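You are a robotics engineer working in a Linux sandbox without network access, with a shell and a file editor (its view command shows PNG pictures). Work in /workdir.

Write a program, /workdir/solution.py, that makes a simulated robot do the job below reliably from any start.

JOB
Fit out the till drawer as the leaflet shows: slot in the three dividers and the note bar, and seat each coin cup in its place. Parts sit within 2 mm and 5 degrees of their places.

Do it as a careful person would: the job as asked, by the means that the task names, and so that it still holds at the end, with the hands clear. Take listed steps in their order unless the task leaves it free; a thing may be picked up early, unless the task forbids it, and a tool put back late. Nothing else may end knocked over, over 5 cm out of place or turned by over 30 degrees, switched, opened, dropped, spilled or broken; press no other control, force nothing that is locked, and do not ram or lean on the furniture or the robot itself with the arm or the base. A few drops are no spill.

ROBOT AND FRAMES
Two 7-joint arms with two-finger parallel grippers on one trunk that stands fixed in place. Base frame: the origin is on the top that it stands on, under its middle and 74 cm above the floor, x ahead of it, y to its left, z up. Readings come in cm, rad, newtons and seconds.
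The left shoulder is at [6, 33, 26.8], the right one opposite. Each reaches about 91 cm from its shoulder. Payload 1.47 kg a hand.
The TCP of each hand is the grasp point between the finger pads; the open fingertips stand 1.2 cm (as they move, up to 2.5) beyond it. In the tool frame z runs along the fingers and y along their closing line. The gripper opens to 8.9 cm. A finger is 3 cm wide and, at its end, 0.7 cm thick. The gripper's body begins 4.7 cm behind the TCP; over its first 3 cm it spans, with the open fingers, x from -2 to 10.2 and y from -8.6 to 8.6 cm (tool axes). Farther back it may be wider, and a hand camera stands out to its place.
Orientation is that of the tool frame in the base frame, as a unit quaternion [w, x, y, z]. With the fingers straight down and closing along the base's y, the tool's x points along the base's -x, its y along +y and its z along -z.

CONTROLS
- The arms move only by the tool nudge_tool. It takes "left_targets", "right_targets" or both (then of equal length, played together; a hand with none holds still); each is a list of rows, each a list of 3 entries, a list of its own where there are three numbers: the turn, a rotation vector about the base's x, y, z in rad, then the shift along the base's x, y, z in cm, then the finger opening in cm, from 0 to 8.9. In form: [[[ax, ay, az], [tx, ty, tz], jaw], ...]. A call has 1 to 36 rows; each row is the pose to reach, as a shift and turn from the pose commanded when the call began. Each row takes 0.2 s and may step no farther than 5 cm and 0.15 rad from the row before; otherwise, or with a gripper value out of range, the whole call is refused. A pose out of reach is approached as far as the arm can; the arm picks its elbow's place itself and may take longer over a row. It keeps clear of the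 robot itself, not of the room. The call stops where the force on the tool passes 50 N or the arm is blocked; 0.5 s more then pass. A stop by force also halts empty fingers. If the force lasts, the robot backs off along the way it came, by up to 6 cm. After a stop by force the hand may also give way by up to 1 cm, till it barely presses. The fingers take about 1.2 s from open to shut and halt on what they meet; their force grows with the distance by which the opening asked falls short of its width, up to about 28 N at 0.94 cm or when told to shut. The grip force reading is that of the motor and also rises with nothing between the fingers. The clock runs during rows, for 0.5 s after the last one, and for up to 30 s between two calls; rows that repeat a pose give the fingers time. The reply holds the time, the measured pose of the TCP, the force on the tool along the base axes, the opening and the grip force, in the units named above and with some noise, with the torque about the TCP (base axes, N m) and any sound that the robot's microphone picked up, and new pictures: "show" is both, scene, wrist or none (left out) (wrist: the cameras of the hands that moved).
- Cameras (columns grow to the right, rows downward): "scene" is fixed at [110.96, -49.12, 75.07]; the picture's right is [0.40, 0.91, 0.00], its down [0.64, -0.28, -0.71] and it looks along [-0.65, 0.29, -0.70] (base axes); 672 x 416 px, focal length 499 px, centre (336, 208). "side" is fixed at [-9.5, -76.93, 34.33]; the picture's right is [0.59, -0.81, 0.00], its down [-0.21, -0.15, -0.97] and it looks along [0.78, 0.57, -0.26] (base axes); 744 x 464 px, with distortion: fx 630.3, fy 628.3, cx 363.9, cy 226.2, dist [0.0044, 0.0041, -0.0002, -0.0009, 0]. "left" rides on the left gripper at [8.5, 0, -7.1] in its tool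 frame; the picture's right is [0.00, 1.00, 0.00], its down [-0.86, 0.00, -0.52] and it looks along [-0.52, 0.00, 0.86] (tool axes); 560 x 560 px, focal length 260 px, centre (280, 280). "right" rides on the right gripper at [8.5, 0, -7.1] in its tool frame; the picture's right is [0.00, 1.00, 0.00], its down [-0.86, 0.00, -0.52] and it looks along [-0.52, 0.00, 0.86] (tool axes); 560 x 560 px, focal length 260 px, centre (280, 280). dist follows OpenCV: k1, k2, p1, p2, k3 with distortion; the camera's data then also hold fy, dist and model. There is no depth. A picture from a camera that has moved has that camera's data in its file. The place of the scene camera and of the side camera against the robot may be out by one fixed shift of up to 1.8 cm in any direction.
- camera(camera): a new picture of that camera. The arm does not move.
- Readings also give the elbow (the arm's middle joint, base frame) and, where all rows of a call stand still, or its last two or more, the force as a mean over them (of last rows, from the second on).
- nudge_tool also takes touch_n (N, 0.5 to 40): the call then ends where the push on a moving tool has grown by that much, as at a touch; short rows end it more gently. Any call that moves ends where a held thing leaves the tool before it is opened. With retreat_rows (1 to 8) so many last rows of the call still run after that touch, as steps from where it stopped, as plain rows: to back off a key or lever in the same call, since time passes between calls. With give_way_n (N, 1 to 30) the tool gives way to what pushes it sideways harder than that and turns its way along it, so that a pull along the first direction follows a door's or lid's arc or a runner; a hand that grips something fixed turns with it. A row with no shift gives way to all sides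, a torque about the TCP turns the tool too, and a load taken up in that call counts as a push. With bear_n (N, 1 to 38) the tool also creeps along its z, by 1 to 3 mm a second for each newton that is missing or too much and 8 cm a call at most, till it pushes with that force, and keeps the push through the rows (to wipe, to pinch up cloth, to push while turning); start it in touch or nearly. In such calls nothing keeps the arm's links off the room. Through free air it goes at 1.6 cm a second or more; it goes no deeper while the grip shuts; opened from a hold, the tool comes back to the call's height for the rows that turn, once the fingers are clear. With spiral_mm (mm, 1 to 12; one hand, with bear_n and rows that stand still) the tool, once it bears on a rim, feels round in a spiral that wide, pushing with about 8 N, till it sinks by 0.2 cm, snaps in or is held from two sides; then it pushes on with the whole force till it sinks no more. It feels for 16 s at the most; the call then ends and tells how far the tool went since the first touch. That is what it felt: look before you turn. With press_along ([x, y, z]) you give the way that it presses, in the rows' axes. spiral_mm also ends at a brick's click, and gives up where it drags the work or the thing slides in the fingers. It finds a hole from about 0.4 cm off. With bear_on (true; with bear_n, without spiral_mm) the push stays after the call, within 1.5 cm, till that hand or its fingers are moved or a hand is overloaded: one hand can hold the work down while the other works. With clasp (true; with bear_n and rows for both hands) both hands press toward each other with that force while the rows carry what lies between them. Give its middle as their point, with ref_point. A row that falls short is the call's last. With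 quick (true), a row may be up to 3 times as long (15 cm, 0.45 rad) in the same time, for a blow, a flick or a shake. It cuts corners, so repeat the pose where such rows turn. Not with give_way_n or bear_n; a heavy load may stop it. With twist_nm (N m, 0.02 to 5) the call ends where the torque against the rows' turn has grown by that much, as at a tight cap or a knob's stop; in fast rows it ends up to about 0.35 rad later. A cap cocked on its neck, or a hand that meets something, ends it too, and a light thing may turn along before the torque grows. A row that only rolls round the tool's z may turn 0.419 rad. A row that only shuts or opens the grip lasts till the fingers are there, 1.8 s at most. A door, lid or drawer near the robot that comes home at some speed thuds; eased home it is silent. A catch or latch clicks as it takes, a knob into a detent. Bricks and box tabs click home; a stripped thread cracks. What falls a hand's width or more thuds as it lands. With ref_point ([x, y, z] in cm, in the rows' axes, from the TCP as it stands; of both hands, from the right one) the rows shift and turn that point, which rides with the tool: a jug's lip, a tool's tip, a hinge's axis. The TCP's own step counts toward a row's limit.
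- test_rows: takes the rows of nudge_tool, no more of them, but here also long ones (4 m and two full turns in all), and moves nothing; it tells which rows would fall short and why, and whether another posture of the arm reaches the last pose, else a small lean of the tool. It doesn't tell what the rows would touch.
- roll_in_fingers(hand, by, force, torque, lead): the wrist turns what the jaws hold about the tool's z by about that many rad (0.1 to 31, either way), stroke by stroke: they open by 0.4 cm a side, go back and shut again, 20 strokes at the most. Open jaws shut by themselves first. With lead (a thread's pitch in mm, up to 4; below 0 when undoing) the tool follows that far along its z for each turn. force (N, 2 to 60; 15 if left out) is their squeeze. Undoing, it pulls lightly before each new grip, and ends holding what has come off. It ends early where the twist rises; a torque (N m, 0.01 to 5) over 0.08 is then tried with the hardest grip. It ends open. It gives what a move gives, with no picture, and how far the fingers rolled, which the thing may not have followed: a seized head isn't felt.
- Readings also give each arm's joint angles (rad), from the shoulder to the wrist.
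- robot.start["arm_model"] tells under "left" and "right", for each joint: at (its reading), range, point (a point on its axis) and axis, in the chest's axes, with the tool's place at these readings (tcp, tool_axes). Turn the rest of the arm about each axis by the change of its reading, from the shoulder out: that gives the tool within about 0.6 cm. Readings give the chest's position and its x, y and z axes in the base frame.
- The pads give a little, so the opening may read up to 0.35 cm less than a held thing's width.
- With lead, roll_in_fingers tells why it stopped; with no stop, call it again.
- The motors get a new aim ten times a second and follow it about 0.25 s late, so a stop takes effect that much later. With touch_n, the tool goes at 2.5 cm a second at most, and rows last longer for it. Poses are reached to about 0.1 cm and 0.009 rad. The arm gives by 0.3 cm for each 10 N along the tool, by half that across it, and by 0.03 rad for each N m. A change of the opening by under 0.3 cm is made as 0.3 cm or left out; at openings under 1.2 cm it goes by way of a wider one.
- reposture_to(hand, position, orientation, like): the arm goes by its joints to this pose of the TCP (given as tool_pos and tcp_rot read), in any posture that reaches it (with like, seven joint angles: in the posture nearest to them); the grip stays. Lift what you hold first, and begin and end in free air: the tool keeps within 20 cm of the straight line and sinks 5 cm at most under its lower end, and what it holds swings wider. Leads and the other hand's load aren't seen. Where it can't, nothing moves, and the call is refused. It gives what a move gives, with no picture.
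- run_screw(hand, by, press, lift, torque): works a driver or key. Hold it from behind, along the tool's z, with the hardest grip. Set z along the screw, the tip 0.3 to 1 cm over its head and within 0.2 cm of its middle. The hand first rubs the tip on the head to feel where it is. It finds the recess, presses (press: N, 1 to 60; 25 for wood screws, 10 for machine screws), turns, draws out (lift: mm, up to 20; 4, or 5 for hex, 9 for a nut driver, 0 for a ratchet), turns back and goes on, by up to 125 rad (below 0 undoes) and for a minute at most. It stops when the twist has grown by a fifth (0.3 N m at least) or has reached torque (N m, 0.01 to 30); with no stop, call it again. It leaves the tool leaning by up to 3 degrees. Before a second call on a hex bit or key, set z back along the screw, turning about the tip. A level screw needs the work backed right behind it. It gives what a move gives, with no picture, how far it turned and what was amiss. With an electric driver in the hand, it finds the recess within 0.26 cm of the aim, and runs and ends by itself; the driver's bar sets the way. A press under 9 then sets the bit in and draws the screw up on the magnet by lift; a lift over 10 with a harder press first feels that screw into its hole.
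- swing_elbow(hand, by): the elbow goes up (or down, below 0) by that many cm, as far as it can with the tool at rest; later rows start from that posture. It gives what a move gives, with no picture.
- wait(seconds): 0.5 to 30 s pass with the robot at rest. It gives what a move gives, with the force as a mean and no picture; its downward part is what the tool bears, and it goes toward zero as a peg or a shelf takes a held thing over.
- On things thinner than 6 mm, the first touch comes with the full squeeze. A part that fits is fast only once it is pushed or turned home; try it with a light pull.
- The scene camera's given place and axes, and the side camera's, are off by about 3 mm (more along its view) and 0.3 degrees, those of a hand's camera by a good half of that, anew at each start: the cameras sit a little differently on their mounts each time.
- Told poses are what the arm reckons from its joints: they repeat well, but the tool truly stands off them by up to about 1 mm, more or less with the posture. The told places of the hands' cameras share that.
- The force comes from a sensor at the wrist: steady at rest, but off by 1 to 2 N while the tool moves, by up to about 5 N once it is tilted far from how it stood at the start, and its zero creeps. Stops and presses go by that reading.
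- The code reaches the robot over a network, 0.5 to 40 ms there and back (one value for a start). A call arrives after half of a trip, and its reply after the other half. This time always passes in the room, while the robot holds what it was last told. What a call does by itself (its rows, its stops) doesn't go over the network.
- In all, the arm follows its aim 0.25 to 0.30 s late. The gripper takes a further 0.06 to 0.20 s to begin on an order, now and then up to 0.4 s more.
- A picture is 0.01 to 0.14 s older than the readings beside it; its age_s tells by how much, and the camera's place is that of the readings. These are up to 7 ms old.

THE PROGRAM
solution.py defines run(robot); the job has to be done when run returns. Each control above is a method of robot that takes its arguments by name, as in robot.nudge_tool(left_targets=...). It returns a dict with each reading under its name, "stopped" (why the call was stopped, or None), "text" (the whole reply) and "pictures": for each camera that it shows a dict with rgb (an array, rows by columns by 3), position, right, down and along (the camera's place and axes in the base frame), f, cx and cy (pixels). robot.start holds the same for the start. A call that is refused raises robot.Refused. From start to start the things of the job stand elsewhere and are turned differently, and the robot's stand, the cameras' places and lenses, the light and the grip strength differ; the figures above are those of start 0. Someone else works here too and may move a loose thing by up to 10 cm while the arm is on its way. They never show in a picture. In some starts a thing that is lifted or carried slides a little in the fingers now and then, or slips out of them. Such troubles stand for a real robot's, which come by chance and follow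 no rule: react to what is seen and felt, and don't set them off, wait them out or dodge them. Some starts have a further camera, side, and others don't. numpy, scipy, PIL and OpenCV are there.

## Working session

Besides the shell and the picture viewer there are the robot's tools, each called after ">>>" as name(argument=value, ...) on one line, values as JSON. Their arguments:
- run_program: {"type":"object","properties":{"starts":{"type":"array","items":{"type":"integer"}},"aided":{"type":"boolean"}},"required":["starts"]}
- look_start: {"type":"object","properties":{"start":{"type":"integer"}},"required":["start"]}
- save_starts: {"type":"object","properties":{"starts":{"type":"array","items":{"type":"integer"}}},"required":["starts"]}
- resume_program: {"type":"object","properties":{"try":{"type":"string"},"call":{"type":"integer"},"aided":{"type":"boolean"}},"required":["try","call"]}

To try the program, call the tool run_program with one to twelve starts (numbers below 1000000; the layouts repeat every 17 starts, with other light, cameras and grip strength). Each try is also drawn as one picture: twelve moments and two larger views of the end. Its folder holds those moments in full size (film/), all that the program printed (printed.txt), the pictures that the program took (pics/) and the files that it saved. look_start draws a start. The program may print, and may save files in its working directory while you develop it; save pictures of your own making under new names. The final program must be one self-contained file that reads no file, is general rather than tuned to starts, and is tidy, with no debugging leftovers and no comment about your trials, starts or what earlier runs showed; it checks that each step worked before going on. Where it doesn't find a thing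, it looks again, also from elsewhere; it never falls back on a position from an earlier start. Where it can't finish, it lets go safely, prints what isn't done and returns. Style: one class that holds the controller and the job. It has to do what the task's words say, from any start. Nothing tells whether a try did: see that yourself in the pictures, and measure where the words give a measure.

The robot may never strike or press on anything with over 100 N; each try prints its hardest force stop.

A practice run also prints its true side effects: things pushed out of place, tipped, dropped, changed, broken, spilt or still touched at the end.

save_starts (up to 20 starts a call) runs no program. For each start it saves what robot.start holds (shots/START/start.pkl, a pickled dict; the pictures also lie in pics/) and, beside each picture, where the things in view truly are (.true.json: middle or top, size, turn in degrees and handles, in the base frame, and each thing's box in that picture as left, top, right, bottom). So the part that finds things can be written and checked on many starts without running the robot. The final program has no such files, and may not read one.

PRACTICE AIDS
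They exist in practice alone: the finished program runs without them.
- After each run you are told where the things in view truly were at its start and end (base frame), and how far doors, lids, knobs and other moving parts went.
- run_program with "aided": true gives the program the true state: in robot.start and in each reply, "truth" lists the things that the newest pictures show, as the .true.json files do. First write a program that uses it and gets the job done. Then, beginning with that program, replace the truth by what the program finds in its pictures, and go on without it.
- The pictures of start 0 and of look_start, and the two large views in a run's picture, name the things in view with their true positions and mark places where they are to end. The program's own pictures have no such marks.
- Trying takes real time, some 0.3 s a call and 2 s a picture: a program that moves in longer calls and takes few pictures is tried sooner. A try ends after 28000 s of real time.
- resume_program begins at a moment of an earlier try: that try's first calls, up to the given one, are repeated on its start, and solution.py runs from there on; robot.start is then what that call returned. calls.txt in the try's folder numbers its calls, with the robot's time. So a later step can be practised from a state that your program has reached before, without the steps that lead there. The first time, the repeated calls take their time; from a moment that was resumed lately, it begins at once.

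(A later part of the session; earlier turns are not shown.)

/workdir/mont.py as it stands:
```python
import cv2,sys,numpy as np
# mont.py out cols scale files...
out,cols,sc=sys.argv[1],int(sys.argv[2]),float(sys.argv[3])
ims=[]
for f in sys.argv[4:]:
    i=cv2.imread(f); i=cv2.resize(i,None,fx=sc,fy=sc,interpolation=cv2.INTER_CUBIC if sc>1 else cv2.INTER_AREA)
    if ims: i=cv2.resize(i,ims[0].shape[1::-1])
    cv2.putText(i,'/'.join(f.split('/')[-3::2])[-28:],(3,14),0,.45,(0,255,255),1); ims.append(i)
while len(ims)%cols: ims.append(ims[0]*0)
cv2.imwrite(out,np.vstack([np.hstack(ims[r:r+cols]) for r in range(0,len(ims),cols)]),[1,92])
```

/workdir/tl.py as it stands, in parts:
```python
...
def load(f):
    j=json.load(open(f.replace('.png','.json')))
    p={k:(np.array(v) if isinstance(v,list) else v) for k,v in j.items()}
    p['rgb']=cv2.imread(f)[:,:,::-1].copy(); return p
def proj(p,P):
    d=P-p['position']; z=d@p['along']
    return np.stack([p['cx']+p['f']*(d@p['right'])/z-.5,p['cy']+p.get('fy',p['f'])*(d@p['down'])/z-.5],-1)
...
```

```bash
cd /workdir; grep -v '^left_\|^chest' runs/003_start0/printed.txt | cut -c1-900 | head -60; ls runs/003_start0/pics/*.png | xargs -n1 basename | tr '\n' ' '
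```

```text
go left [38.97 -3.27 38.  ] err [-0.02  0.03 -0.1 ] [0.002 0.    0.   ] F [0.2, -0.1, -1.1] w 8.88 None t 1.0 [0.75, 0.059, 0.087, 1.538, -0.005, 1.546, -2.304]
go left [35. 30. 38.] err [ 0.04 -0.09 -0.04] [0.002 0.    0.   ] F [0.2, 0.1, -0.3] w 8.88 None t 4.0 [0.525, -0.641, -0.269, 2.143, -0.161, 1.62, -2.84]
clock: 7.6
right_tool_pos: [48.01, -29.99, 31.97]
right_tcp_rot: [-0.001, 1.0, 0.0, 0.001]
right_wrist_force: [-0.3, 0.0, -0.1]
right_ft_torque: [-0.01, -0.04, 0.0]
right_width: 8.88
right_grip_force: 0.1
right_joint angles: [-0.002, -0.199, 0.066, 1.99, 0.014, 1.349, 0.059]
right_elbow: [5.31, -32.7, 56.61]
{'stopped': None, 'text': 'right hand would fall short: row 2 (row 2: the arm is stretched; short by 7.4 cm and 0.0 rad; no clear posture reaches the last pose from here)', 'right hand would fall short': 'row 2 (row 2: the arm is stretched; short by 7.4 cm and 0.0 rad; no clear posture reaches the last pose from here)', 'truth': [{'name': 'till drawer', 'centre': [54.9, -18.0, 2.8], 'size': [24.6, 26.0, 5.6], 'yaw': -1.0, 'tilt': 0, 'foot_top_z': [0.0, 5.6]}, {'name': 'walnut coin divider', 'centre': [27.0, -21.8, 2.9], 'size': [23.5, 0.6, 4.5], 'yaw': 96.0, 'tilt': 0, 'foot_top_z': [0.6, 5.1]}, {'name': 'birch note divider', 'centre': [22.7, -22.2, 2.9], 'size': [22.9, 0.6, 4.5], 'yaw': 96.0, 'tilt': 0, 'foot_top_z': [0.6, 5.1]}, {'name': 'birch note divider', 'centre': [31.3, -21.3, 2.9], 'size': [22.9, 0.6, 4.5], 'yaw': -84.0, 'tilt': 0, 'foot_top_z': [0.6, 5.1]}, {'name': 'walnut not
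{'stopped': None, 'text': 'every row is in reach', 'every row is in reach': '', 'truth': [{'name': 'till drawer', 'centre': [54.9, -18.0, 2.8], 'size': [24.6, 26.0, 5.6], 'yaw': -1.0, 'tilt': 0, 'foot_top_z': [0.0, 5.6]}, {'name': 'walnut coin divider', 'centre': [27.0, -21.8, 2.9], 'size': [23.5, 0.6, 4.5], 'yaw': 96.0, 'tilt': 0, 'foot_top_z': [0.6, 5.1]}, {'name': 'birch note divider', 'centre': [22.7, -22.2, 2.9], 'size': [22.9, 0.6, 4.5], 'yaw': 96.0, 'tilt': 0, 'foot_top_z': [0.6, 5.1]}, {'name': 'birch note divider', 'centre': [31.3, -21.3, 2.9], 'size': [22.9, 0.6, 4.5], 'yaw': -84.0, 'tilt': 0, 'foot_top_z': [0.6, 5.1]}, {'name': 'walnut note bar', 'centre': [35.7, -20.8, 3.5], 'size': [23.5, 1.2, 1.8], 'yaw': 96.0, 'tilt': 0, 'foot_top_z': [2.6, 4.4]}, {'name': 'red coin cup', 'centre': [82.4, -12.1, 3.6], 'size': [7.1, 5.5, 4.8], 'yaw': -40.0, 'tilt': 0, 'foot_top_z': [1.2, 6.
{'stopped': None, 'text': 'every row is in reach', 'every row is in reach': '', 'truth': [{'name': 'till drawer', 'centre': [54.9, -18.0, 2.8], 'size': [24.6, 26.0, 5.6], 'yaw': -1.0, 'tilt': 0, 'foot_top_z': [0.0, 5.6]}, {'name': 'walnut coin divider', 'centre': [27.0, -21.8, 2.9], 'size': [23.5, 0.6, 4.5], 'yaw': 96.0, 'tilt': 0, 'foot_top_z': [0.6, 5.1]}, {'name': 'birch note divider', 'centre': [22.7, -22.2, 2.9], 'size': [22.9, 0.6, 4.5], 'yaw': 96.0, 'tilt': 0, 'foot_top_z': [0.6, 5.1]}, {'name': 'birch note divider', 'centre': [31.3, -21.3, 2.9], 'size': [22.9, 0.6, 4.5], 'yaw': -84.0, 'tilt': 0, 'foot_top_z': [0.6, 5.1]}, {'name': 'walnut note bar', 'centre': [35.7, -20.8, 3.5], 'size': [23.5, 1.2, 1.8], 'yaw': 96.0, 'tilt': 0, 'foot_top_z': [2.6, 4.4]}, {'name': 'red coin cup', 'centre': [82.4, -12.1, 3.6], 'size': [7.1, 5.5, 4.8], 'yaw': -40.0, 'tilt': 0, 'foot_top_z': [1.2, 6.
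go right [ 48.01 -29.99  31.97] err [-0.01 -0.02 -0.02] [ 0.     0.    -0.002] F [-0.2, 0.0, -0.1] w 0.0 None t 9.6 [-0.003, -0.199, 0.066, 1.99, 0.014, 1.349, 0.059]
go right [ 57.5 -18.   24.9] err [ 0.03  0.02 -0.02] [0.    0.004 0.   ] F [-0.2, -0.2, 0.2] w 0.0 None t 11.4 [0.117, 0.216, 0.185, 1.714, -0.04, 1.216, 0.312]
go right [ 54.5 -17.   14.9] err [-0.07 -0.04 -0.06] [0.    0.004 0.   ] F [0.0, -0.1, -0.1] w 0.0 None t 12.8 [0.136, 0.227, 0.192, 2.002, -0.052, 0.923, 0.356]
go right [ 55.  -16.5  14.9] err [-0.01 -0.03  0.05] [-0.0042 -0.0042 -0.0014] F [0.4, 0.0, 0.3] w 0.0 None t 15.9 [-0.009, 0.255, 0.358, 1.976, -0.115, 0.929, -1.162]
go right [ 54.5 -17.   14.9] err [ 0.01 -0.02 -0.03] [ 0.     0.004 -0.004] F [0.3, 0.2, 0.1] w 0.0 None t 19.1 [0.147, 0.227, 0.182, 1.998, -0.049, 0.923, 0.356]
go right [ 55.  -17.5  14.9] err [ 0.01 -0.02  0.01] [ 0.0014  0.0042 -0.0014] F [0.2, 0.0, 0.4] w 0.0 None t 22.2 [0.291, 0.234, 0.014, 1.984, 0.0, 0.927, 1.878]
go right [ 54.01 -17.99  14.9 ] err [-0.06 -0.01 -0.01] [0.0063 0.0004 0.0031] F [0.2, 0.5, -0.1] w 0.0 None t 24.1 [0.363, 0.197, -0.065, 2.037, 0.024, 0.908, 2.637]
go right [ 70.01 -23.99  22.9 ] err [-0.06 -0.05  0.01] [ 0.0063  0.0004 -0.0014] F [0.3, 0.0, 0.3] w 0.0 None t 25.9 [0.208, 0.651, -0.113, 1.126, 0.077, 1.368, 2.457]
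go right [ 72.  -21.5  16.9] err [0.02 0.02 0.03] [ 0.0028 -0.      0.    ] F [0.0, -0.1, 0.4] w 0.0 None t 28.0 [0.164, 0.78, 0.016, 1.079, -0.009, 1.281, 1.747]
go right [ 72.  -21.5  16.9] err [0.02 0.02 0.03] [ 0.0014 -0.0014  0.    ] F [0.2, -0.1, 0.1] w 2.4 None t 29.1 [0.164, 0.78, 0.016, 1.079, -0.009, 1.281, 1.747]
go right [ 29.  -21.5  18.9] err [-0.02 -0.06 -0.01] [ 0.0014 -0.0014  0.    ] F [0.2, 0.2, 0.2] w 2.4 None t 32.2 [0.312, -0.756, 0.138, 2.779, 0.106, 1.114, 1.937]
go right [ 29.5 -21.   16.9] err [-0.06  0.01  0.04] [-0.002  0.004  0.004] F [0.1, -0.1, 0.2] w 2.4 None t 35.3 [0.654, -0.695, -0.178, 2.8, -0.131, 1.035, 0.581]
go right [ 27.  -21.8  10. ] err [-0.03 -0.09 -0.05] [ 0.0054  0.0059 -0.0028] F [0.4, -0.3, 0.1] w 2.4 None t 38.3 [0.384, -0.654, 0.124, 3.002, 0.115, 0.796, 1.868]
go right [ 27.  -21.8   4.3] err [-0.01 -0.01  0.05] [0.0054 0.0059 0.    ] F [0.4, 0.5, 0.8] w 2.4 None t 40.2 [0.38, -0.398, 0.147, 3.056, 0.136, 0.485, 1.861]
go right [ 27.  -21.8   4.3] err [-0.01 -0.02  0.04] [0.004  0.0045 0.    ] F [0.7, 0.3, 0.1] w 0.6 None t 41.5 [0.38, -0.398, 0.147, 3.056, 0.136, 0.483, 1.861]
clock: 41.5
right_tool_pos: [26.99, -21.82, 4.34]
right_tcp_rot: [0.0, 0.743, -0.669, -0.003]
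right_wrist_force: [0.7, 0.3, 0.1]
right_mean force: [0.76, 0.15, 0.43]
right_ft_torque: [-0.03, 0.03, 0.0]
right_width: 0.6
right_grip_force: 27.0
right_joint angles: [0.38, -0.398, 0.147, 3.056, 0.136, 0.483, 1.861]
right_elbow: [-0.39, -34.7, 55.8]
right joints allow a turn about the tool's z of: [1.396, -5.76]
go right [ 27.  -21.8   5.3] err [-0.04 -0.03  0.04] [0.0054 0.0059 0.    ] F [0.3, 0.3, -0.2] w 0.6 None t 42.7 [0.38, -0.452, 0.145, 3.051, 0.134, 0.545, 1.861]
go right [ 27.  -21.8  11. ] err [ 0.01 -0.01  0.07] [0.0054 0.0059 0.    ] F [0.3, 0.3, -0.4] w 0.6 None t 44.6 [0.37, -0.688, 0.136, 2.983, 0.124, 0.848, 1.859]
go right [ 54.8 -22.2  10.3] err [0.   0.02 0.04] [-0.     -0.002   0.0035] F [0.0, 0.2, -0.1] w 0.6 None t 47.8 [0.29, 0.262, -0.073, 2.094, 0.026, 0.784, 0.213]
clock: 47.8
right_tool_pos: [54.8, -22.18, 10.34]
right_tcp_rot: [0.0, 1.0, -0.007, 0.001]
right_wrist_force: [0.0, 0.2, -0.1]
right_mean force: [0.41, 0.17, -0.08]
right_ft_torque: [-0.03, 0.0, 0.01]
right_width: 0.6
right_grip_force: 26.8
right_joint angles: [0.29, 0.262, -0.073, 2.094, 0.026, 0.784, 0.213]
right_elbow: [18.21, -29.82, 53.7]
right joints allow a turn about the tool's z of: [2.967, -4.014]
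go right [ 54.8 -22.2  10.3] err [-0.01  0.01  0.05] [-0.     -0.002   0.0035] F [0.2, 0.1, -0.2] w 0.6 None t 48.6 [0.29, 0.262, -0.073, 2.094, 0.026, 0.785, 0.215]
go right [ 54.8 -22.2  10.3] err [-0.01  0.01  0.04] [-0.     -0.002   0.0035] F [0.1, 0.3, 0.0] w 0.6 None t 49.3 [0.29, 0.262, -0.073, 2.094, 0.026, 0.785, 0.215]
go right [ 54.8 -22.2  10.3] err [-0.01  0.01  0.04] [-0.     -0.002   0.0035] F [0.1, 0.2, -0.2] w 0.6 None t 50.0 [0.29, 0.262, -0.073, 2.094, 0.026, 0.785, 0.215]
go right [ 54.83 -22.2   10.3 ] err [-0.04  0.01  0.04] [-0.     -0.002   0.0035] F [0.0, 0.4, -0.2] w 0.6 None t 50.7 [0.29, 0.262, -0.073, 2.094, 0.026, 0.785, 0.215]
go right [ 54.83 -22.17  10.3 ] err [-0.04 -0.02  0.03] [-0.     -0.002   0.0035] F [-0.3, 0.3, -0.1] w 0.6 None t 51.4 [0.29, 0.262, -0.073, 2.094, 0.026, 0.784, 0.215]
go right [ 54.8 -20.    8.3] err [-0.08 -1.08  0.98] [0.     0.002  0.0015] F [-0.4, 0.2, 0.4] w 0.6 stopped in row 8 (right hand): the force on the tool changed by as much as was asked; the commanded pose now lies on the row's line, as far along as the tool got t 53.6 [0.302, 0.288, -0.065, 2.093, 0.026, 0.763, 0.236]
000_left.png 000_right.png 000_scene.png 000_side.png 008_right.png 010_right.png 012_right.png 015_right.png 017_right.png 020_right.png 022_right.png 025_right.png 027_right.png 029_right.png 033_right.png 035_right.png 038_right.png 040_right.png 042_right.png 043_scene.png 044_side.png 047_right.png 050_right.png 051_scene.png 052_side.png 060_right.png 064_right.png 
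```

```bash
cd /workdir
P=runs/003_start0/pics; python3 mont.py v/b.jpg 3 1.1 $P/{012,015,027,029,033,038,042,050,064}_right.png
```

```text
(no output)
```

View /workdir/v/b.jpg

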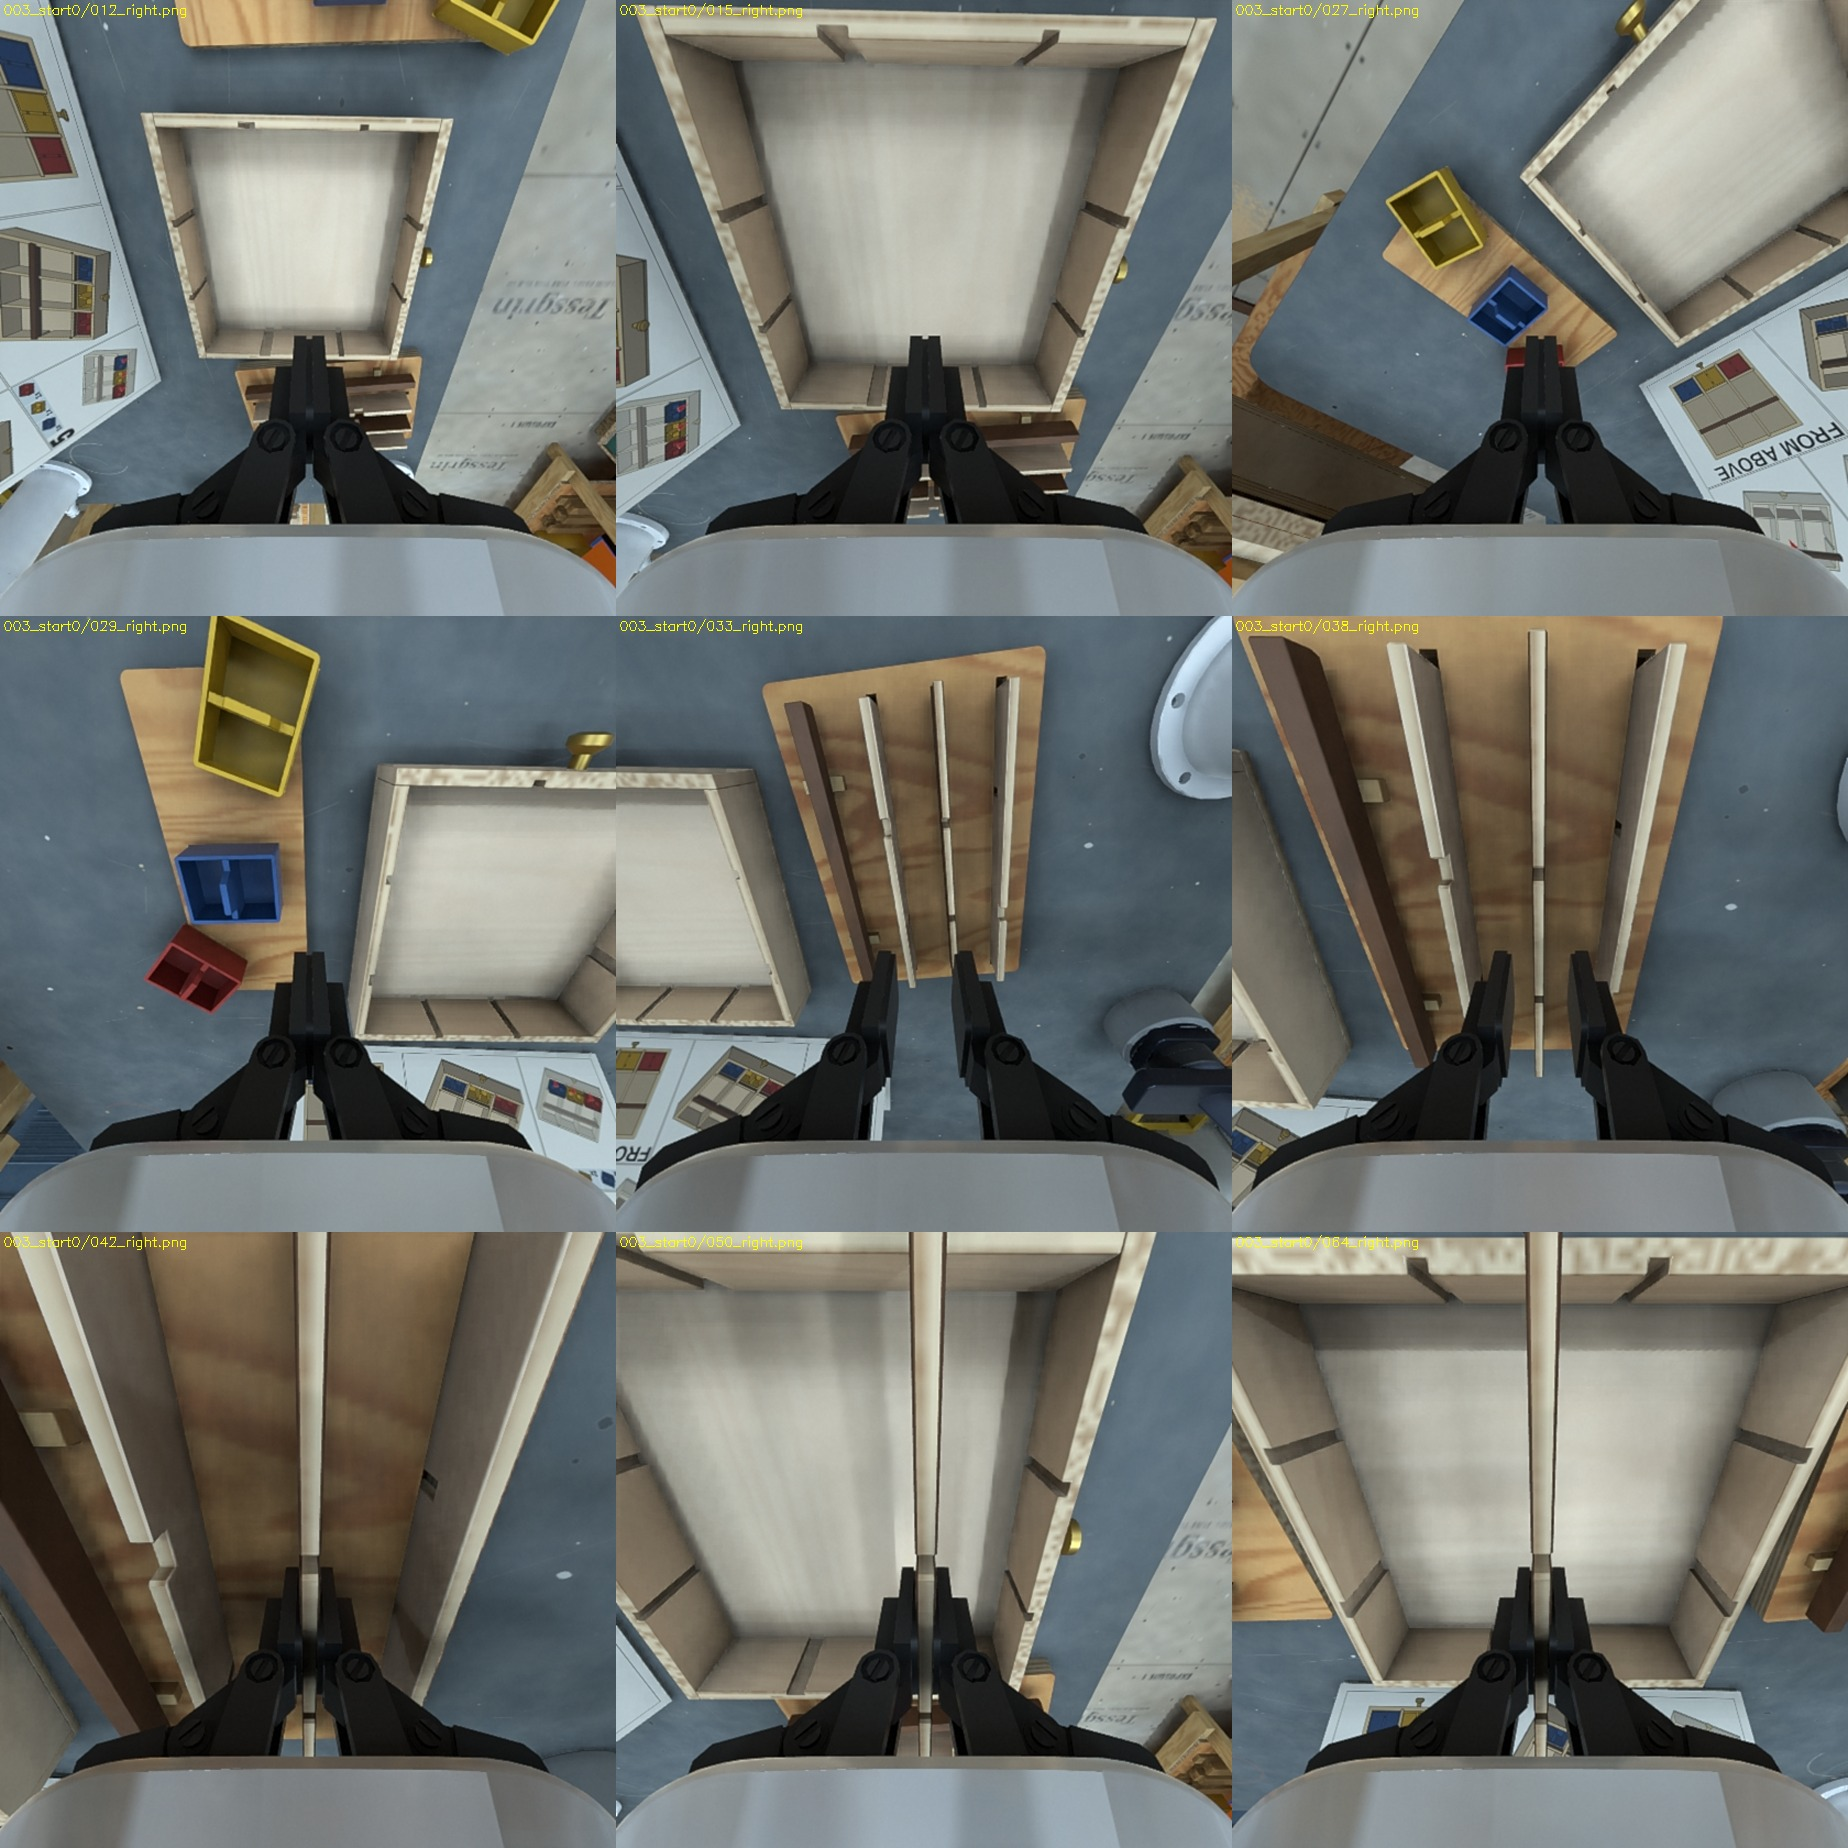

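```bash
cd /workdir
mkdir -p src; cat > src/a_geometry.py <<'E'
"""Fit out the till drawer: coin divider, two note dividers, note bar, then the three coin cups.

Every thing has a model of edges and boxes. Its pose is found by fitting the edges to the pictures
of the hand cameras. The right hand does the work and the left hand lends a second view.
Lengths are in cm, angles in rad, and poses are 4 x 4 matrices in the base frame.
"""
from itertools import product
from types import SimpleNamespace

import cv2
import numpy as np
from scipy.spatial import cKDTree
from scipy.spatial.transform import Rotation

# The drawer's frame: origin on the table under its middle, x to the right, y away from the knob.
OUTER_X, OUTER_Y, INNER_X, INNER_Y = 12.3, 12.0, 11.4, 11.1
RIM_Z, FLOOR_Z = 5.6, 0.6
GROOVE_DEPTH, PLAY = 0.4, 0.04
NOTE_X, COIN_Y, BAR_Y, CUP_Y = 3.9, -5.2, 4.0, -8.3
CUP_X = {"red": -7.8, "yellow": 0.0, "blue": 7.8}

# A part's frame: origin under its middle, z up, and y the line along which the jaws close on it.
DIVIDER_HEIGHT, DIVIDER_HALF, NOTCH_DEPTH = 4.5, 0.3, 0.8
BAR_HEIGHT, BAR_HALF = 1.8, 0.6
CUP_HALF_X, CUP_HALF_Y, CUP_RIM, CUP_WALL = 2.75, 3.55, 3.4, 0.25
TAB_TOP, TAB_HALF = 4.8, 0.225

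CAMERA_IN_TOOL = np.array([8.5, 0.0, -7.0])
JAW_OPEN = 8.9
UP = np.array([0.0, 0.0, 1.0])


# ---------------------------------------------------------------------------------------- poses

def make_pose(shift=(0, 0, 0), turn=(0, 0, 0)):
    pose = np.eye(4)
    pose[:3, :3] = Rotation.from_rotvec(turn).as_matrix()
    pose[:3, 3] = shift
    return pose


def inverse(pose):
    result = np.eye(4)
    result[:3, :3] = pose[:3, :3].T
    result[:3, 3] = -pose[:3, 3] @ pose[:3, :3]
    return result


def transform(pose, points):
    return np.asarray(points, float) @ pose[:3, :3].T + pose[:3, 3]


def moved(pose, shift=(0, 0, 0), turn=(0, 0, 0)):
    """The pose shifted, and turned about its own origin, in base axes."""
    result = make_pose(turn=turn) @ pose
    result[:3, 3] = pose[:3, 3] + shift
    return result


def difference(goal, start):
    """The shift and the turn, in base axes, that lead from start to goal."""
    turn = Rotation.from_matrix(goal[:3, :3] @ start[:3, :3].T).as_rotvec()
    return goal[:3, 3] - start[:3, 3], turn


def offset(pose, reference):
    """Shift and turn of a pose in the reference's own axes, as six numbers."""
    return np.concatenate(difference(inverse(reference) @ pose, np.eye(4)))


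def unit(vectors):
    return vectors / np.maximum(np.linalg.norm(vectors, axis=-1, keepdims=True), 1e-9)


def wrap(angle):
    return (angle + np.pi) % (2 * np.pi) - np.pi


def heading(vector):
    return np.arctan2(vector[1], vector[0])


def hand_pose(position, yaw, lean=0.0):
    """Fingers down, the camera looking along the heading yaw, the fingertips leaning that way."""
    return make_pose(position, (0, 0, yaw)) @ make_pose(turn=(0, np.pi - lean, 0))


def viewing_pose(camera_position, yaw, lean=0.0):
    return hand_pose(camera_position, yaw, lean) @ make_pose(-CAMERA_IN_TOOL)


# --------------------------------------------------------------------------------------- shapes

def outline(points):
    return list(zip(points, points[1:] + points[:1]))


def rectangle(half_x, half_y, z):
    return [(-half_x, -half_y, z), (half_x, -half_y, z), (half_x, half_y, z), (-half_x, half_y, z)]


def prism_edges(profile, half):
    """Edges of an outline in x and z that is drawn out along y."""
    near, far = ([(x, y, z) for x, z in profile] for y in (-half, half))
    return outline(near) + outline(far) + list(zip(near, far))


def wall_boxes(outer_x, outer_y, inner_x, inner_y, floor, rim):
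    boxes = [((-outer_x, -outer_y, 0), (outer_x, outer_y, floor))]
    for side in (-1, 1):
        boxes.append(((side * inner_x, -outer_y, 0), (side * outer_x, outer_y, rim)))
        boxes.append(((-outer_x, side * inner_y, 0), (outer_x, side * outer_y, rim)))
    return boxes


def make_shape(edges, boxes):
    boxes = np.sort(np.array(boxes, float), axis=1)
    low, high = boxes[:, 0].min(0), boxes[:, 1].max(0)
    return SimpleNamespace(edges=np.array(edges, float), boxes=boxes, low=low, high=high,
                           middle=(low + high) / 2, corners=np.array(list(product(*zip(low, high)))))


def slat_shape(length, half, height, cuts=()):
    """A slat with cuts (x, half width, lower and upper end of the wood left), ordered along x."""
    spans, x = [], -length / 2
    for middle, width, low, high in cuts:
        spans += [(x, middle - width, 0, height), (middle - width, middle + width, low, high)]
        x = middle + width
    spans.append((x, length / 2, 0, height))
    profile = [(x, low) for a, b, low, _ in spans for x in (a, b)]
    profile += [(x, high) for a, b, _, high in spans[::-1] for x in (b, a)]
    profile = [point for point in profile if profile.count(point) == 1]
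    return make_shape(prism_edges(profile, half),
                      [((a, -half, low), (b, half, high)) for a, b, low, high in spans])


def drawer_shape():
    narrow, wide = DIVIDER_HALF + PLAY, BAR_HALF + PLAY
    edges = outline(rectangle(OUTER_X, OUTER_Y, RIM_Z))
    edges += list(zip(rectangle(OUTER_X, OUTER_Y, FLOOR_Z), rectangle(OUTER_X, OUTER_Y, RIM_Z)))
    boxes = wall_boxes(OUTER_X, OUTER_Y, INNER_X + GROOVE_DEPTH, INNER_Y + GROOVE_DEPTH, FLOOR_Z, RIM_Z)
    boxes.append(((-1.1, -OUTER_Y - 2, 1.7), (1.1, -OUTER_Y, 3.9)))
    walls = (([0, 1, 2], INNER_X, INNER_Y, ((-NOTE_X, narrow), (NOTE_X, narrow))),
             ([1, 0, 2], INNER_Y, INNER_X, ((COIN_Y, narrow), (BAR_Y, wide))))
    for (axes, end, distance, grooves), side in product(walls, (-1, 1)):
        face, back = side * distance, side * (distance + GROOVE_DEPTH)
        lips = [middle + way * width for middle, width in grooves for way in (-1, 1)]
        lands = list(zip([-end] + lips[1::2], lips[::2] + [end]))
        lines = [((a, face, RIM_Z), (b, face, RIM_Z)) for a, b in lands]
        lines += [((a, back, RIM_Z), (b, back, RIM_Z)) for a, b in zip(lips[::2], lips[1::2])]
        lines += [((a, face, RIM_Z), (a, back, RIM_Z)) for a in lips]
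        lines += [((a, face, RIM_Z), (a, face, FLOOR_Z + 0.5)) for a in lips]
        edges += list(np.array(lines)[..., axes])
        boxes += list(np.array([((a, face, 0), (b, back, RIM_Z)) for a, b in lands])[..., axes])
    return make_shape(edges, boxes)


def cup_shape():
    inner_x, inner_y, shoulder = CUP_HALF_X - CUP_WALL, CUP_HALF_Y - CUP_WALL, CUP_RIM - 0.2
    tab = [(-inner_x, 0.1), (-inner_x, shoulder), (-1.6, shoulder), (-1.2, TAB_TOP)]
    tab += [(-x, z) for x, z in tab[::-1]]
    edges = [(a, b) for a, b in prism_edges(tab, TAB_HALF) if min(abs(a[0]), abs(b[0])) < inner_x]
    edges += outline(rectangle(CUP_HALF_X, CUP_HALF_Y, CUP_RIM)) + outline(rectangle(inner_x, inner_y, CUP_RIM))
    edges += outline(rectangle(CUP_HALF_X, CUP_HALF_Y, 0))
    boxes = wall_boxes(CUP_HALF_X, CUP_HALF_Y, inner_x, inner_y, CUP_WALL, CUP_RIM)
    boxes += [((-inner_x, -TAB_HALF, 0), (inner_x, TAB_HALF, shoulder)),
              ((-1.2, -TAB_HALF, 0), (1.2, TAB_HALF, TAB_TOP))]
    return make_shape(edges, boxes)


def fingertip_reach(jaw):
    """How far the fingertips stand beyond the TCP at this opening."""
    return np.interp(jaw, (0, 2.5, 5, 7, JAW_OPEN), (2.4, 2.45, 2.25, 1.85, 1.2))


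def gripper_boxes(jaw):
    """The hand as boxes in the tool frame; the camera is the last of them."""
    tip, boxes = fingertip_reach(jaw), []
    for side in (-1, 1):
        pad = side * jaw / 2
        for half, thick, upper, lower in ((1.65, 0.75, tip - 1.7, tip), (1.65, 1.3, tip - 4.0, tip - 1.7),
                                          (2.0, 2.2, tip - 5.2, tip - 4.0), (2.0, 4.6, -7.0, tip - 5.2)):
            boxes.append(((-half, pad, upper), (half, pad + side * thick, lower)))
    boxes += [((-4.0, -6.0, -25.0), (4.0, 6.0, -5.0)), ((4.0, -2.5, -12.0), (10.2, 2.5, -4.7))]
    return np.sort(np.array(boxes), axis=1)


DRAWER = drawer_shape()
CUP = cup_shape()
COIN_DIVIDER = slat_shape(23.5, DIVIDER_HALF, DIVIDER_HEIGHT,
                          [(x, DIVIDER_HALF + PLAY, 0, DIVIDER_HEIGHT / 2) for x in (-NOTE_X, NOTE_X)])
NOTE_DIVIDER = slat_shape(22.9, DIVIDER_HALF, DIVIDER_HEIGHT,
                          [(COIN_Y, DIVIDER_HALF + PLAY, DIVIDER_HEIGHT / 2, DIVIDER_HEIGHT),
                           (BAR_Y, BAR_HALF + PLAY, 0, DIVIDER_HEIGHT - NOTCH_DEPTH)])
NOTE_BAR = slat_shape(23.5, BAR_HALF, BAR_HEIGHT)


E
cat > src/b_vision.py <<'E'
# ------------------------------------------------------------------------------------- pictures

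def make_view(picture, mount, hands, slack):
    """A picture with its camera.

    The camera truly stands at told @ mount.pose @ sway: the mount's error is shared by all the
    camera's pictures, and the sway is the arm's error in this one, of about the size of slack.
    hands lists the (pose, boxes) of the grippers that may hide things.
    """
    told = make_pose(picture["position"])
    told[:3, :3] = Rotation.from_matrix(np.stack([picture[k] for k in ("right", "down", "along")], 1)).as_matrix()
    return SimpleNamespace(rgb=cv2.GaussianBlur(np.asarray(picture["rgb"], np.float32), (0, 0), 0.6),
                           focal=picture["f"], centre=np.array([picture["cx"], picture["cy"]]) - 0.5,
                           told=told, mount=mount, sway=np.eye(4), hands=hands, slack=slack)


def camera_pose(view):
    return view.told @ view.mount.pose @ view.sway


def project(view, points):
    local = transform(inverse(camera_pose(view)), points)
    return view.centre + view.focal * local[..., :2] / np.maximum(local[..., 2:], 1e-3)


def point_at_height(view, pixel, z):
    camera = camera_pose(view)
    ray = camera[:3, :3] @ np.append((pixel - view.centre) / view.focal, 1)
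    return camera[:3, 3] + ray * (z - camera[2, 3]) / min(ray[2], -1e-3)


def sample(image, pixels):
    """The image's values at a grid (rows, columns, 2) of pixel positions."""
    pixels = np.clip(pixels, -1e4, 1e4).astype(np.float32)
    return cv2.remap(image, pixels, None, cv2.INTER_CUBIC, borderMode=cv2.BORDER_REPLICATE)


def in_sight(view, points, solids):
    """Which points lie in the picture with none of the solids, (pose, boxes), in front of them."""
    pixels = project(view, points)
    seen = np.all((pixels > 3) & (pixels < np.array(view.rgb.shape[1::-1]) - 4), axis=1)
    eye = camera_pose(view)[:3, 3]
    for grow, group in ((0.1, view.hands), (-0.004, solids)):
        for pose, boxes in group:
            start = transform(inverse(pose), eye)
            rays = transform(inverse(pose), points[seen]) - start + 1e-9
            enter, leave = 0.0, 1.0
            for axis in range(3):
                a = (boxes[:, 0, axis] - grow - start[axis]) / rays[:, axis, None]
                b = (boxes[:, 1, axis] + grow - start[axis]) / rays[:, axis, None]
                enter, leave = np.maximum(enter, np.minimum(a, b)), np.minimum(leave, np.maximum(a, b))
            seen[seen] = ~np.any(enter < leave, axis=1)
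    return seen


def solids_of(things):
    return [(thing.pose, thing.shape.boxes) for thing in things]


def edge_points(view, thing, others):
    """Points along the thing's edges that the view can show, a few pixels apart."""
    edges = thing.shape.edges
    ends = project(view, transform(thing.pose, edges))
    lengths = np.linalg.norm(ends[:, 1] - ends[:, 0], axis=1)
    counts = np.minimum(np.ceil((lengths - 3) / 4), 120).astype(int).clip(0)
    edge = np.repeat(np.arange(len(edges)), counts)
    share = np.concatenate([(np.arange(n) + 1) / (n + 1) for n in counts])[:, None]
    along = edges[edge, 1] - edges[edge, 0]
    local = edges[edge, 0] + share * along
    seen = in_sight(view, transform(thing.pose, local), solids_of([thing, *others]))
    local, along, edge = local[seen], along[seen], edge[seen]
    pixels = project(view, transform(thing.pose, local))
    tangent = unit(project(view, transform(thing.pose, local + 0.01 * unit(along))) - pixels)
    normal = tangent[:, ::-1] * (1, -1)
    a, b = cKDTree(pixels).query_pairs(4.0, output_type="ndarray").T
    gap = np.abs(np.sum((pixels[a] - pixels[b]) * normal[a], axis=1))
    merged = (edge[a] != edge[b]) & (np.abs(np.sum(normal[a] * normal[b], axis=1)) > 0.9) & (gap < 2.8)
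    crowded = np.zeros(len(pixels), bool)
    crowded[a[merged]] = crowded[b[merged]] = True
    return SimpleNamespace(local=local, pixels=pixels, tangent=tangent, normal=normal, edge=edge, crowded=crowded)


def edge_misses(view, points, reach):
    """For each point: how far along its normal the picture's edge lies (nan if none), and its contrast."""
    steps = np.arange(-reach - 1, reach + 1.01, 0.5)
    line = points.pixels[:, None] + steps[:, None] * points.normal[:, None]
    before, middle, after = (sample(view.rgb, line + k * points.tangent[:, None]) for k in (-1, 0, 1))
    profile = (before + middle + after) / 3
    across = np.linalg.norm(profile[:, 2:] - profile[:, :-2], axis=2)
    askew = np.linalg.norm(after - before, axis=2)[:, 2:-2] / 2
    left, peak, right = across[:, :-2], across[:, 1:-1], across[:, 2:]
    noise = 3.0 + 0.02 * profile[:, 2:-2].mean(axis=2)
    valid = (peak >= left) & (peak > right) & (peak > noise) & (askew < 0.6 * peak)
    merit = valid * np.sqrt(peak) * np.exp(-(steps[2:-2] / reach) ** 2)
    best = np.arange(len(merit)), merit.argmax(axis=1)
    vertex = 0.25 * (right[best] - left[best]) / np.maximum(2 * peak[best] - left[best] - right[best], 1e-6)
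    return np.where(valid[best], steps[2:-2][best[1]] + vertex, np.nan), peak[best]


def fit(views, loose, others=(), reaches=(6, 4, 3, 2, 1.5, 1.5), calibrate=False):
    """Move things until their edges lie on those in the pictures.

    loose lists (thing, spread): how far the thing may be off its present pose, as six numbers in
    its own axes. The others only hide edges. The views' sway is fitted along, and with calibrate
    also the mount of the first view's camera.
    """
    things = [thing for thing, _ in loose]
    unknowns = [(thing, "pose", thing.pose, spread) for thing, spread in loose]
    unknowns += [(view, "sway", np.eye(4), np.repeat([view.slack, view.slack / 40], 3)) for view in views]
    if calibrate:
        unknowns.append((views[0].mount, "pose", np.eye(4), np.repeat([0.2, 0.005], 3)))
    stiffness = 1 / np.concatenate([spread for *_, spread in unknowns]) ** 2
    for reach in reaches:
        matrix = np.diag(stiffness)
        pull = -stiffness * np.concatenate([offset(getattr(o, name), prior) for o, name, prior, _ in unknowns])
        for (i, thing), (j, view) in product(enumerate(things), enumerate(views)):
            points = edge_points(view, thing, [t for t in (*things, *others) if t is not thing])
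            if not len(points.local):
                continue
            miss, contrast = edge_misses(view, points, reach)
            relative = inverse(camera_pose(view)) @ thing.pose
            seen = transform(relative, points.local)
            slope = np.c_[points.normal, -np.sum(points.normal * seen[:, :2], axis=1) / seen[:, 2]]
            slope *= view.focal / seen[:, 2:]
            own = slope @ relative[:3, :3]
            rows = np.zeros((len(miss), len(unknowns), 6))
            rows[:, i] = np.c_[own, np.cross(points.local, own)]
            rows[:, len(things) + j] = -np.c_[slope, np.cross(seen, slope)]
            if calibrate and view.mount is views[0].mount:
                rows[:, -1] = rows[:, len(things) + j]
            rows = rows.reshape(len(miss), -1)
            weight = np.isfinite(miss) * np.where(points.crowded, 0.1, 1.0) * np.minimum(contrast / 20, 1)
            miss = np.nan_to_num(miss)
            weight /= (1 + (miss / (0.4 * reach)) ** 2) ** 2
            weight /= 0.1 + 0.01 * np.bincount(points.edge)[points.edge]
            matrix += rows.T @ (rows * weight[:, None])
            pull += rows.T @ (weight * miss)
        for (owner, name, _, _), step in zip(unknowns, np.linalg.solve(matrix, pull).reshape(-1, 6)):
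            setattr(owner, name, getattr(owner, name) @ make_pose(step[:3], step[3:]))


def agreement(views, thing, others=()):
    """The share of the thing's edges that the pictures bear out; short edges count nearly as long ones."""
    found = total = 0.0
    for view in views:
        points = edge_points(view, thing, [t for t in others if t is not thing])
        if len(points.local):
            miss, _ = edge_misses(view, points, 1.5)
            weight = np.where(points.crowded, 0.3, 1.0) / np.sqrt(np.bincount(points.edge)[points.edge])
            found += weight[np.abs(miss) < np.where(points.crowded, 1.6, 0.9)].sum()
            total += weight.sum()
    return found / (total + 1.0)


E
cat > t1.py <<'E'
exec(open('src/a_geometry.py').read()+open('src/b_vision.py').read())
import tl,time
np.set_printoptions(precision=3,suppress=True,linewidth=160)
NS=SimpleNamespace
mount=NS(pose=np.eye(4))
def lv(run,n,jaw):
    p=tl.load(f'runs/{run}/pics/{n:03d}_right.png'); v=make_view(p,mount,[],0.04)
    c=np.eye(4); c[:3,:3]=np.array([[0,1,0],[-.856,0,-.517],[-.517,0,.856]]).T; c[:3,3]=CAMERA_IN_TOOL
    v.hands=[(v.told@inverse(c),gripper_boxes(jaw)[:-1])]; return v
def draw(v,things,s=2):
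    im=cv2.resize(v.rgb[:,:,::-1].astype(np.uint8),None,fx=s,fy=s,interpolation=cv2.INTER_CUBIC)
    for t in things:
        P=edge_points(v,t,[o for o in things if o is not t])
        if not len(P.local): continue
        m,c=edge_misses(v,P,1.5)
        for p,mm,cr in zip(P.pixels,m,P.crowded):
            cv2.circle(im,tuple((((p+.5)*s-.5)*16).astype(int).tolist()),16,(255,200,0) if cr else (0,255,0) if abs(mm)<.9 else (0,0,255),-1,cv2.LINE_AA,4)
    return im
if __name__=='__main__':
    V=[lv('003_start0',n,0) for n in (12,15,17,20,22,25,27,29)]+[lv('003_start0',n,2.4) for n in (33,35,38)]+[lv('002_start0',n,8.9) for n in (8,10,13,15,17,33,36,38,40,43,45,47)]
    d=np.radians
    T=lambda s,p,y:NS(shape=s,pose=make_pose(p,(0,0,d(y))))
    th=[T(DRAWER,(54.9,-17,0),-1),T(COIN_DIVIDER,(27,-21.8,.6),96),T(NOTE_DIVIDER,(22.7,-22.2,.6),96),T(NOTE_DIVIDER,(31.3,-21.3,.6),-84),T(NOTE_BAR,(35.7,-20.8,2.6),96),T(CUP,(82.4,-12.1,1.2),50),T(CUP,(75.1,-31.6,1.2),161),T(CUP,(77.8,-21,1.2),91)]
    t0=time.time()
    fit(V,[(t,[1,1,1,.1,.1,.1]) for t in th],calibrate=True,reaches=(6,4,3,2,2,1.5,1.5,1.5))
    print(time.time()-t0,'mount',offset(mount.pose,np.eye(4)))
    for t in th: print(t.pose[:3,3],Rotation.from_matrix(t.pose[:3,:3]).as_euler('xyz',True),agreement(V,t,th))
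    for v in V: print(offset(v.sway,np.eye(4))*[1,1,1,100,100,100])
    cv2.imwrite('v/a.jpg',np.vstack([np.hstack([draw(V[i],th) for i in r]) for r in ((1,7),(9,22))]))
    import pickle; pickle.dump((V,th),open('v/t1.pkl','wb'))
E
python3 t1.py
```

```text
2.295685291290283 mount [-0.053  0.009 -0.023 -0.003  0.     0.002]
[ 54.965 -16.989  -0.11 ] [ 0.07  -0.022 -0.891] 0.9151934395383252
[ 27.077 -21.783   0.411] [-1.499 -0.018 96.003] 0.7224159814531474
[ 22.65  -22.233   0.417] [ 0.856 -0.188 95.936] 0.7424506928279941
[ 31.301 -21.343   0.441] [ -0.193  -0.018 -84.001] 0.7778022445153857
[ 35.703 -20.889   2.46 ] [ 0.337  0.061 96.039] 0.8436459709123648
[ 82.63  -11.906   1.236] [ 0.08  -3.348 49.8  ] 0.7628541609080954
[ 75.175 -31.696   1.033] [ -0.022  -0.47  160.685] 0.8575529806611195
[ 77.945 -20.911   1.142] [-0.933 -1.148 91.38 ] 0.8598228797014785
[-0.02  -0.036  0.012 -0.012  0.012 -0.038]
[-0.013 -0.016  0.043 -0.008 -0.018 -0.089]
[-0.    -0.032  0.031 -0.002 -0.068 -0.084]
[-0.009 -0.006  0.045  0.011  0.014 -0.074]
[-0.022 -0.03   0.049 -0.133  0.008 -0.023]
[-0.038 -0.011  0.085 -0.002  0.136  0.053]
[ 0.046 -0.033 -0.002  0.036 -0.146  0.036]
[ 0.014  0.035 -0.009  0.166 -0.076 -0.065]
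[ 0.048  0.01  -0.071  0.149 -0.013  0.078]
[-0.017 -0.027  0.021 -0.029  0.058  0.019]
[ 0.04   0.011 -0.024  0.032 -0.065  0.09 ]
[-0.012  0.015  0.024  0.091  0.13   0.042]
[-0.023  0.03   0.046  0.068  0.135  0.112]
[ 0.007 -0.039 -0.029 -0.132 -0.033 -0.013]
[-0.026 -0.033  0.021 -0.093 -0.008  0.016]
[-0.033  0.013 -0.03  -0.085 -0.075 -0.028]
[-0.022  0.041  0.033 -0.002  0.09   0.042]
[-0.004  0.032 -0.021  0.016  0.005 -0.002]
[ 0.043  0.012 -0.033 -0.029 -0.036  0.006]
[ 0.003  0.006 -0.034 -0.04   0.093  0.072]
[ 0.05  -0.046 -0.066  0.066 -0.037  0.107]
[ 0.042  0.064 -0.034 -0.085  0.005 -0.201]
[-0.054  0.039 -0.055  0.006 -0.11  -0.051]
```

View /workdir/v/a.jpg

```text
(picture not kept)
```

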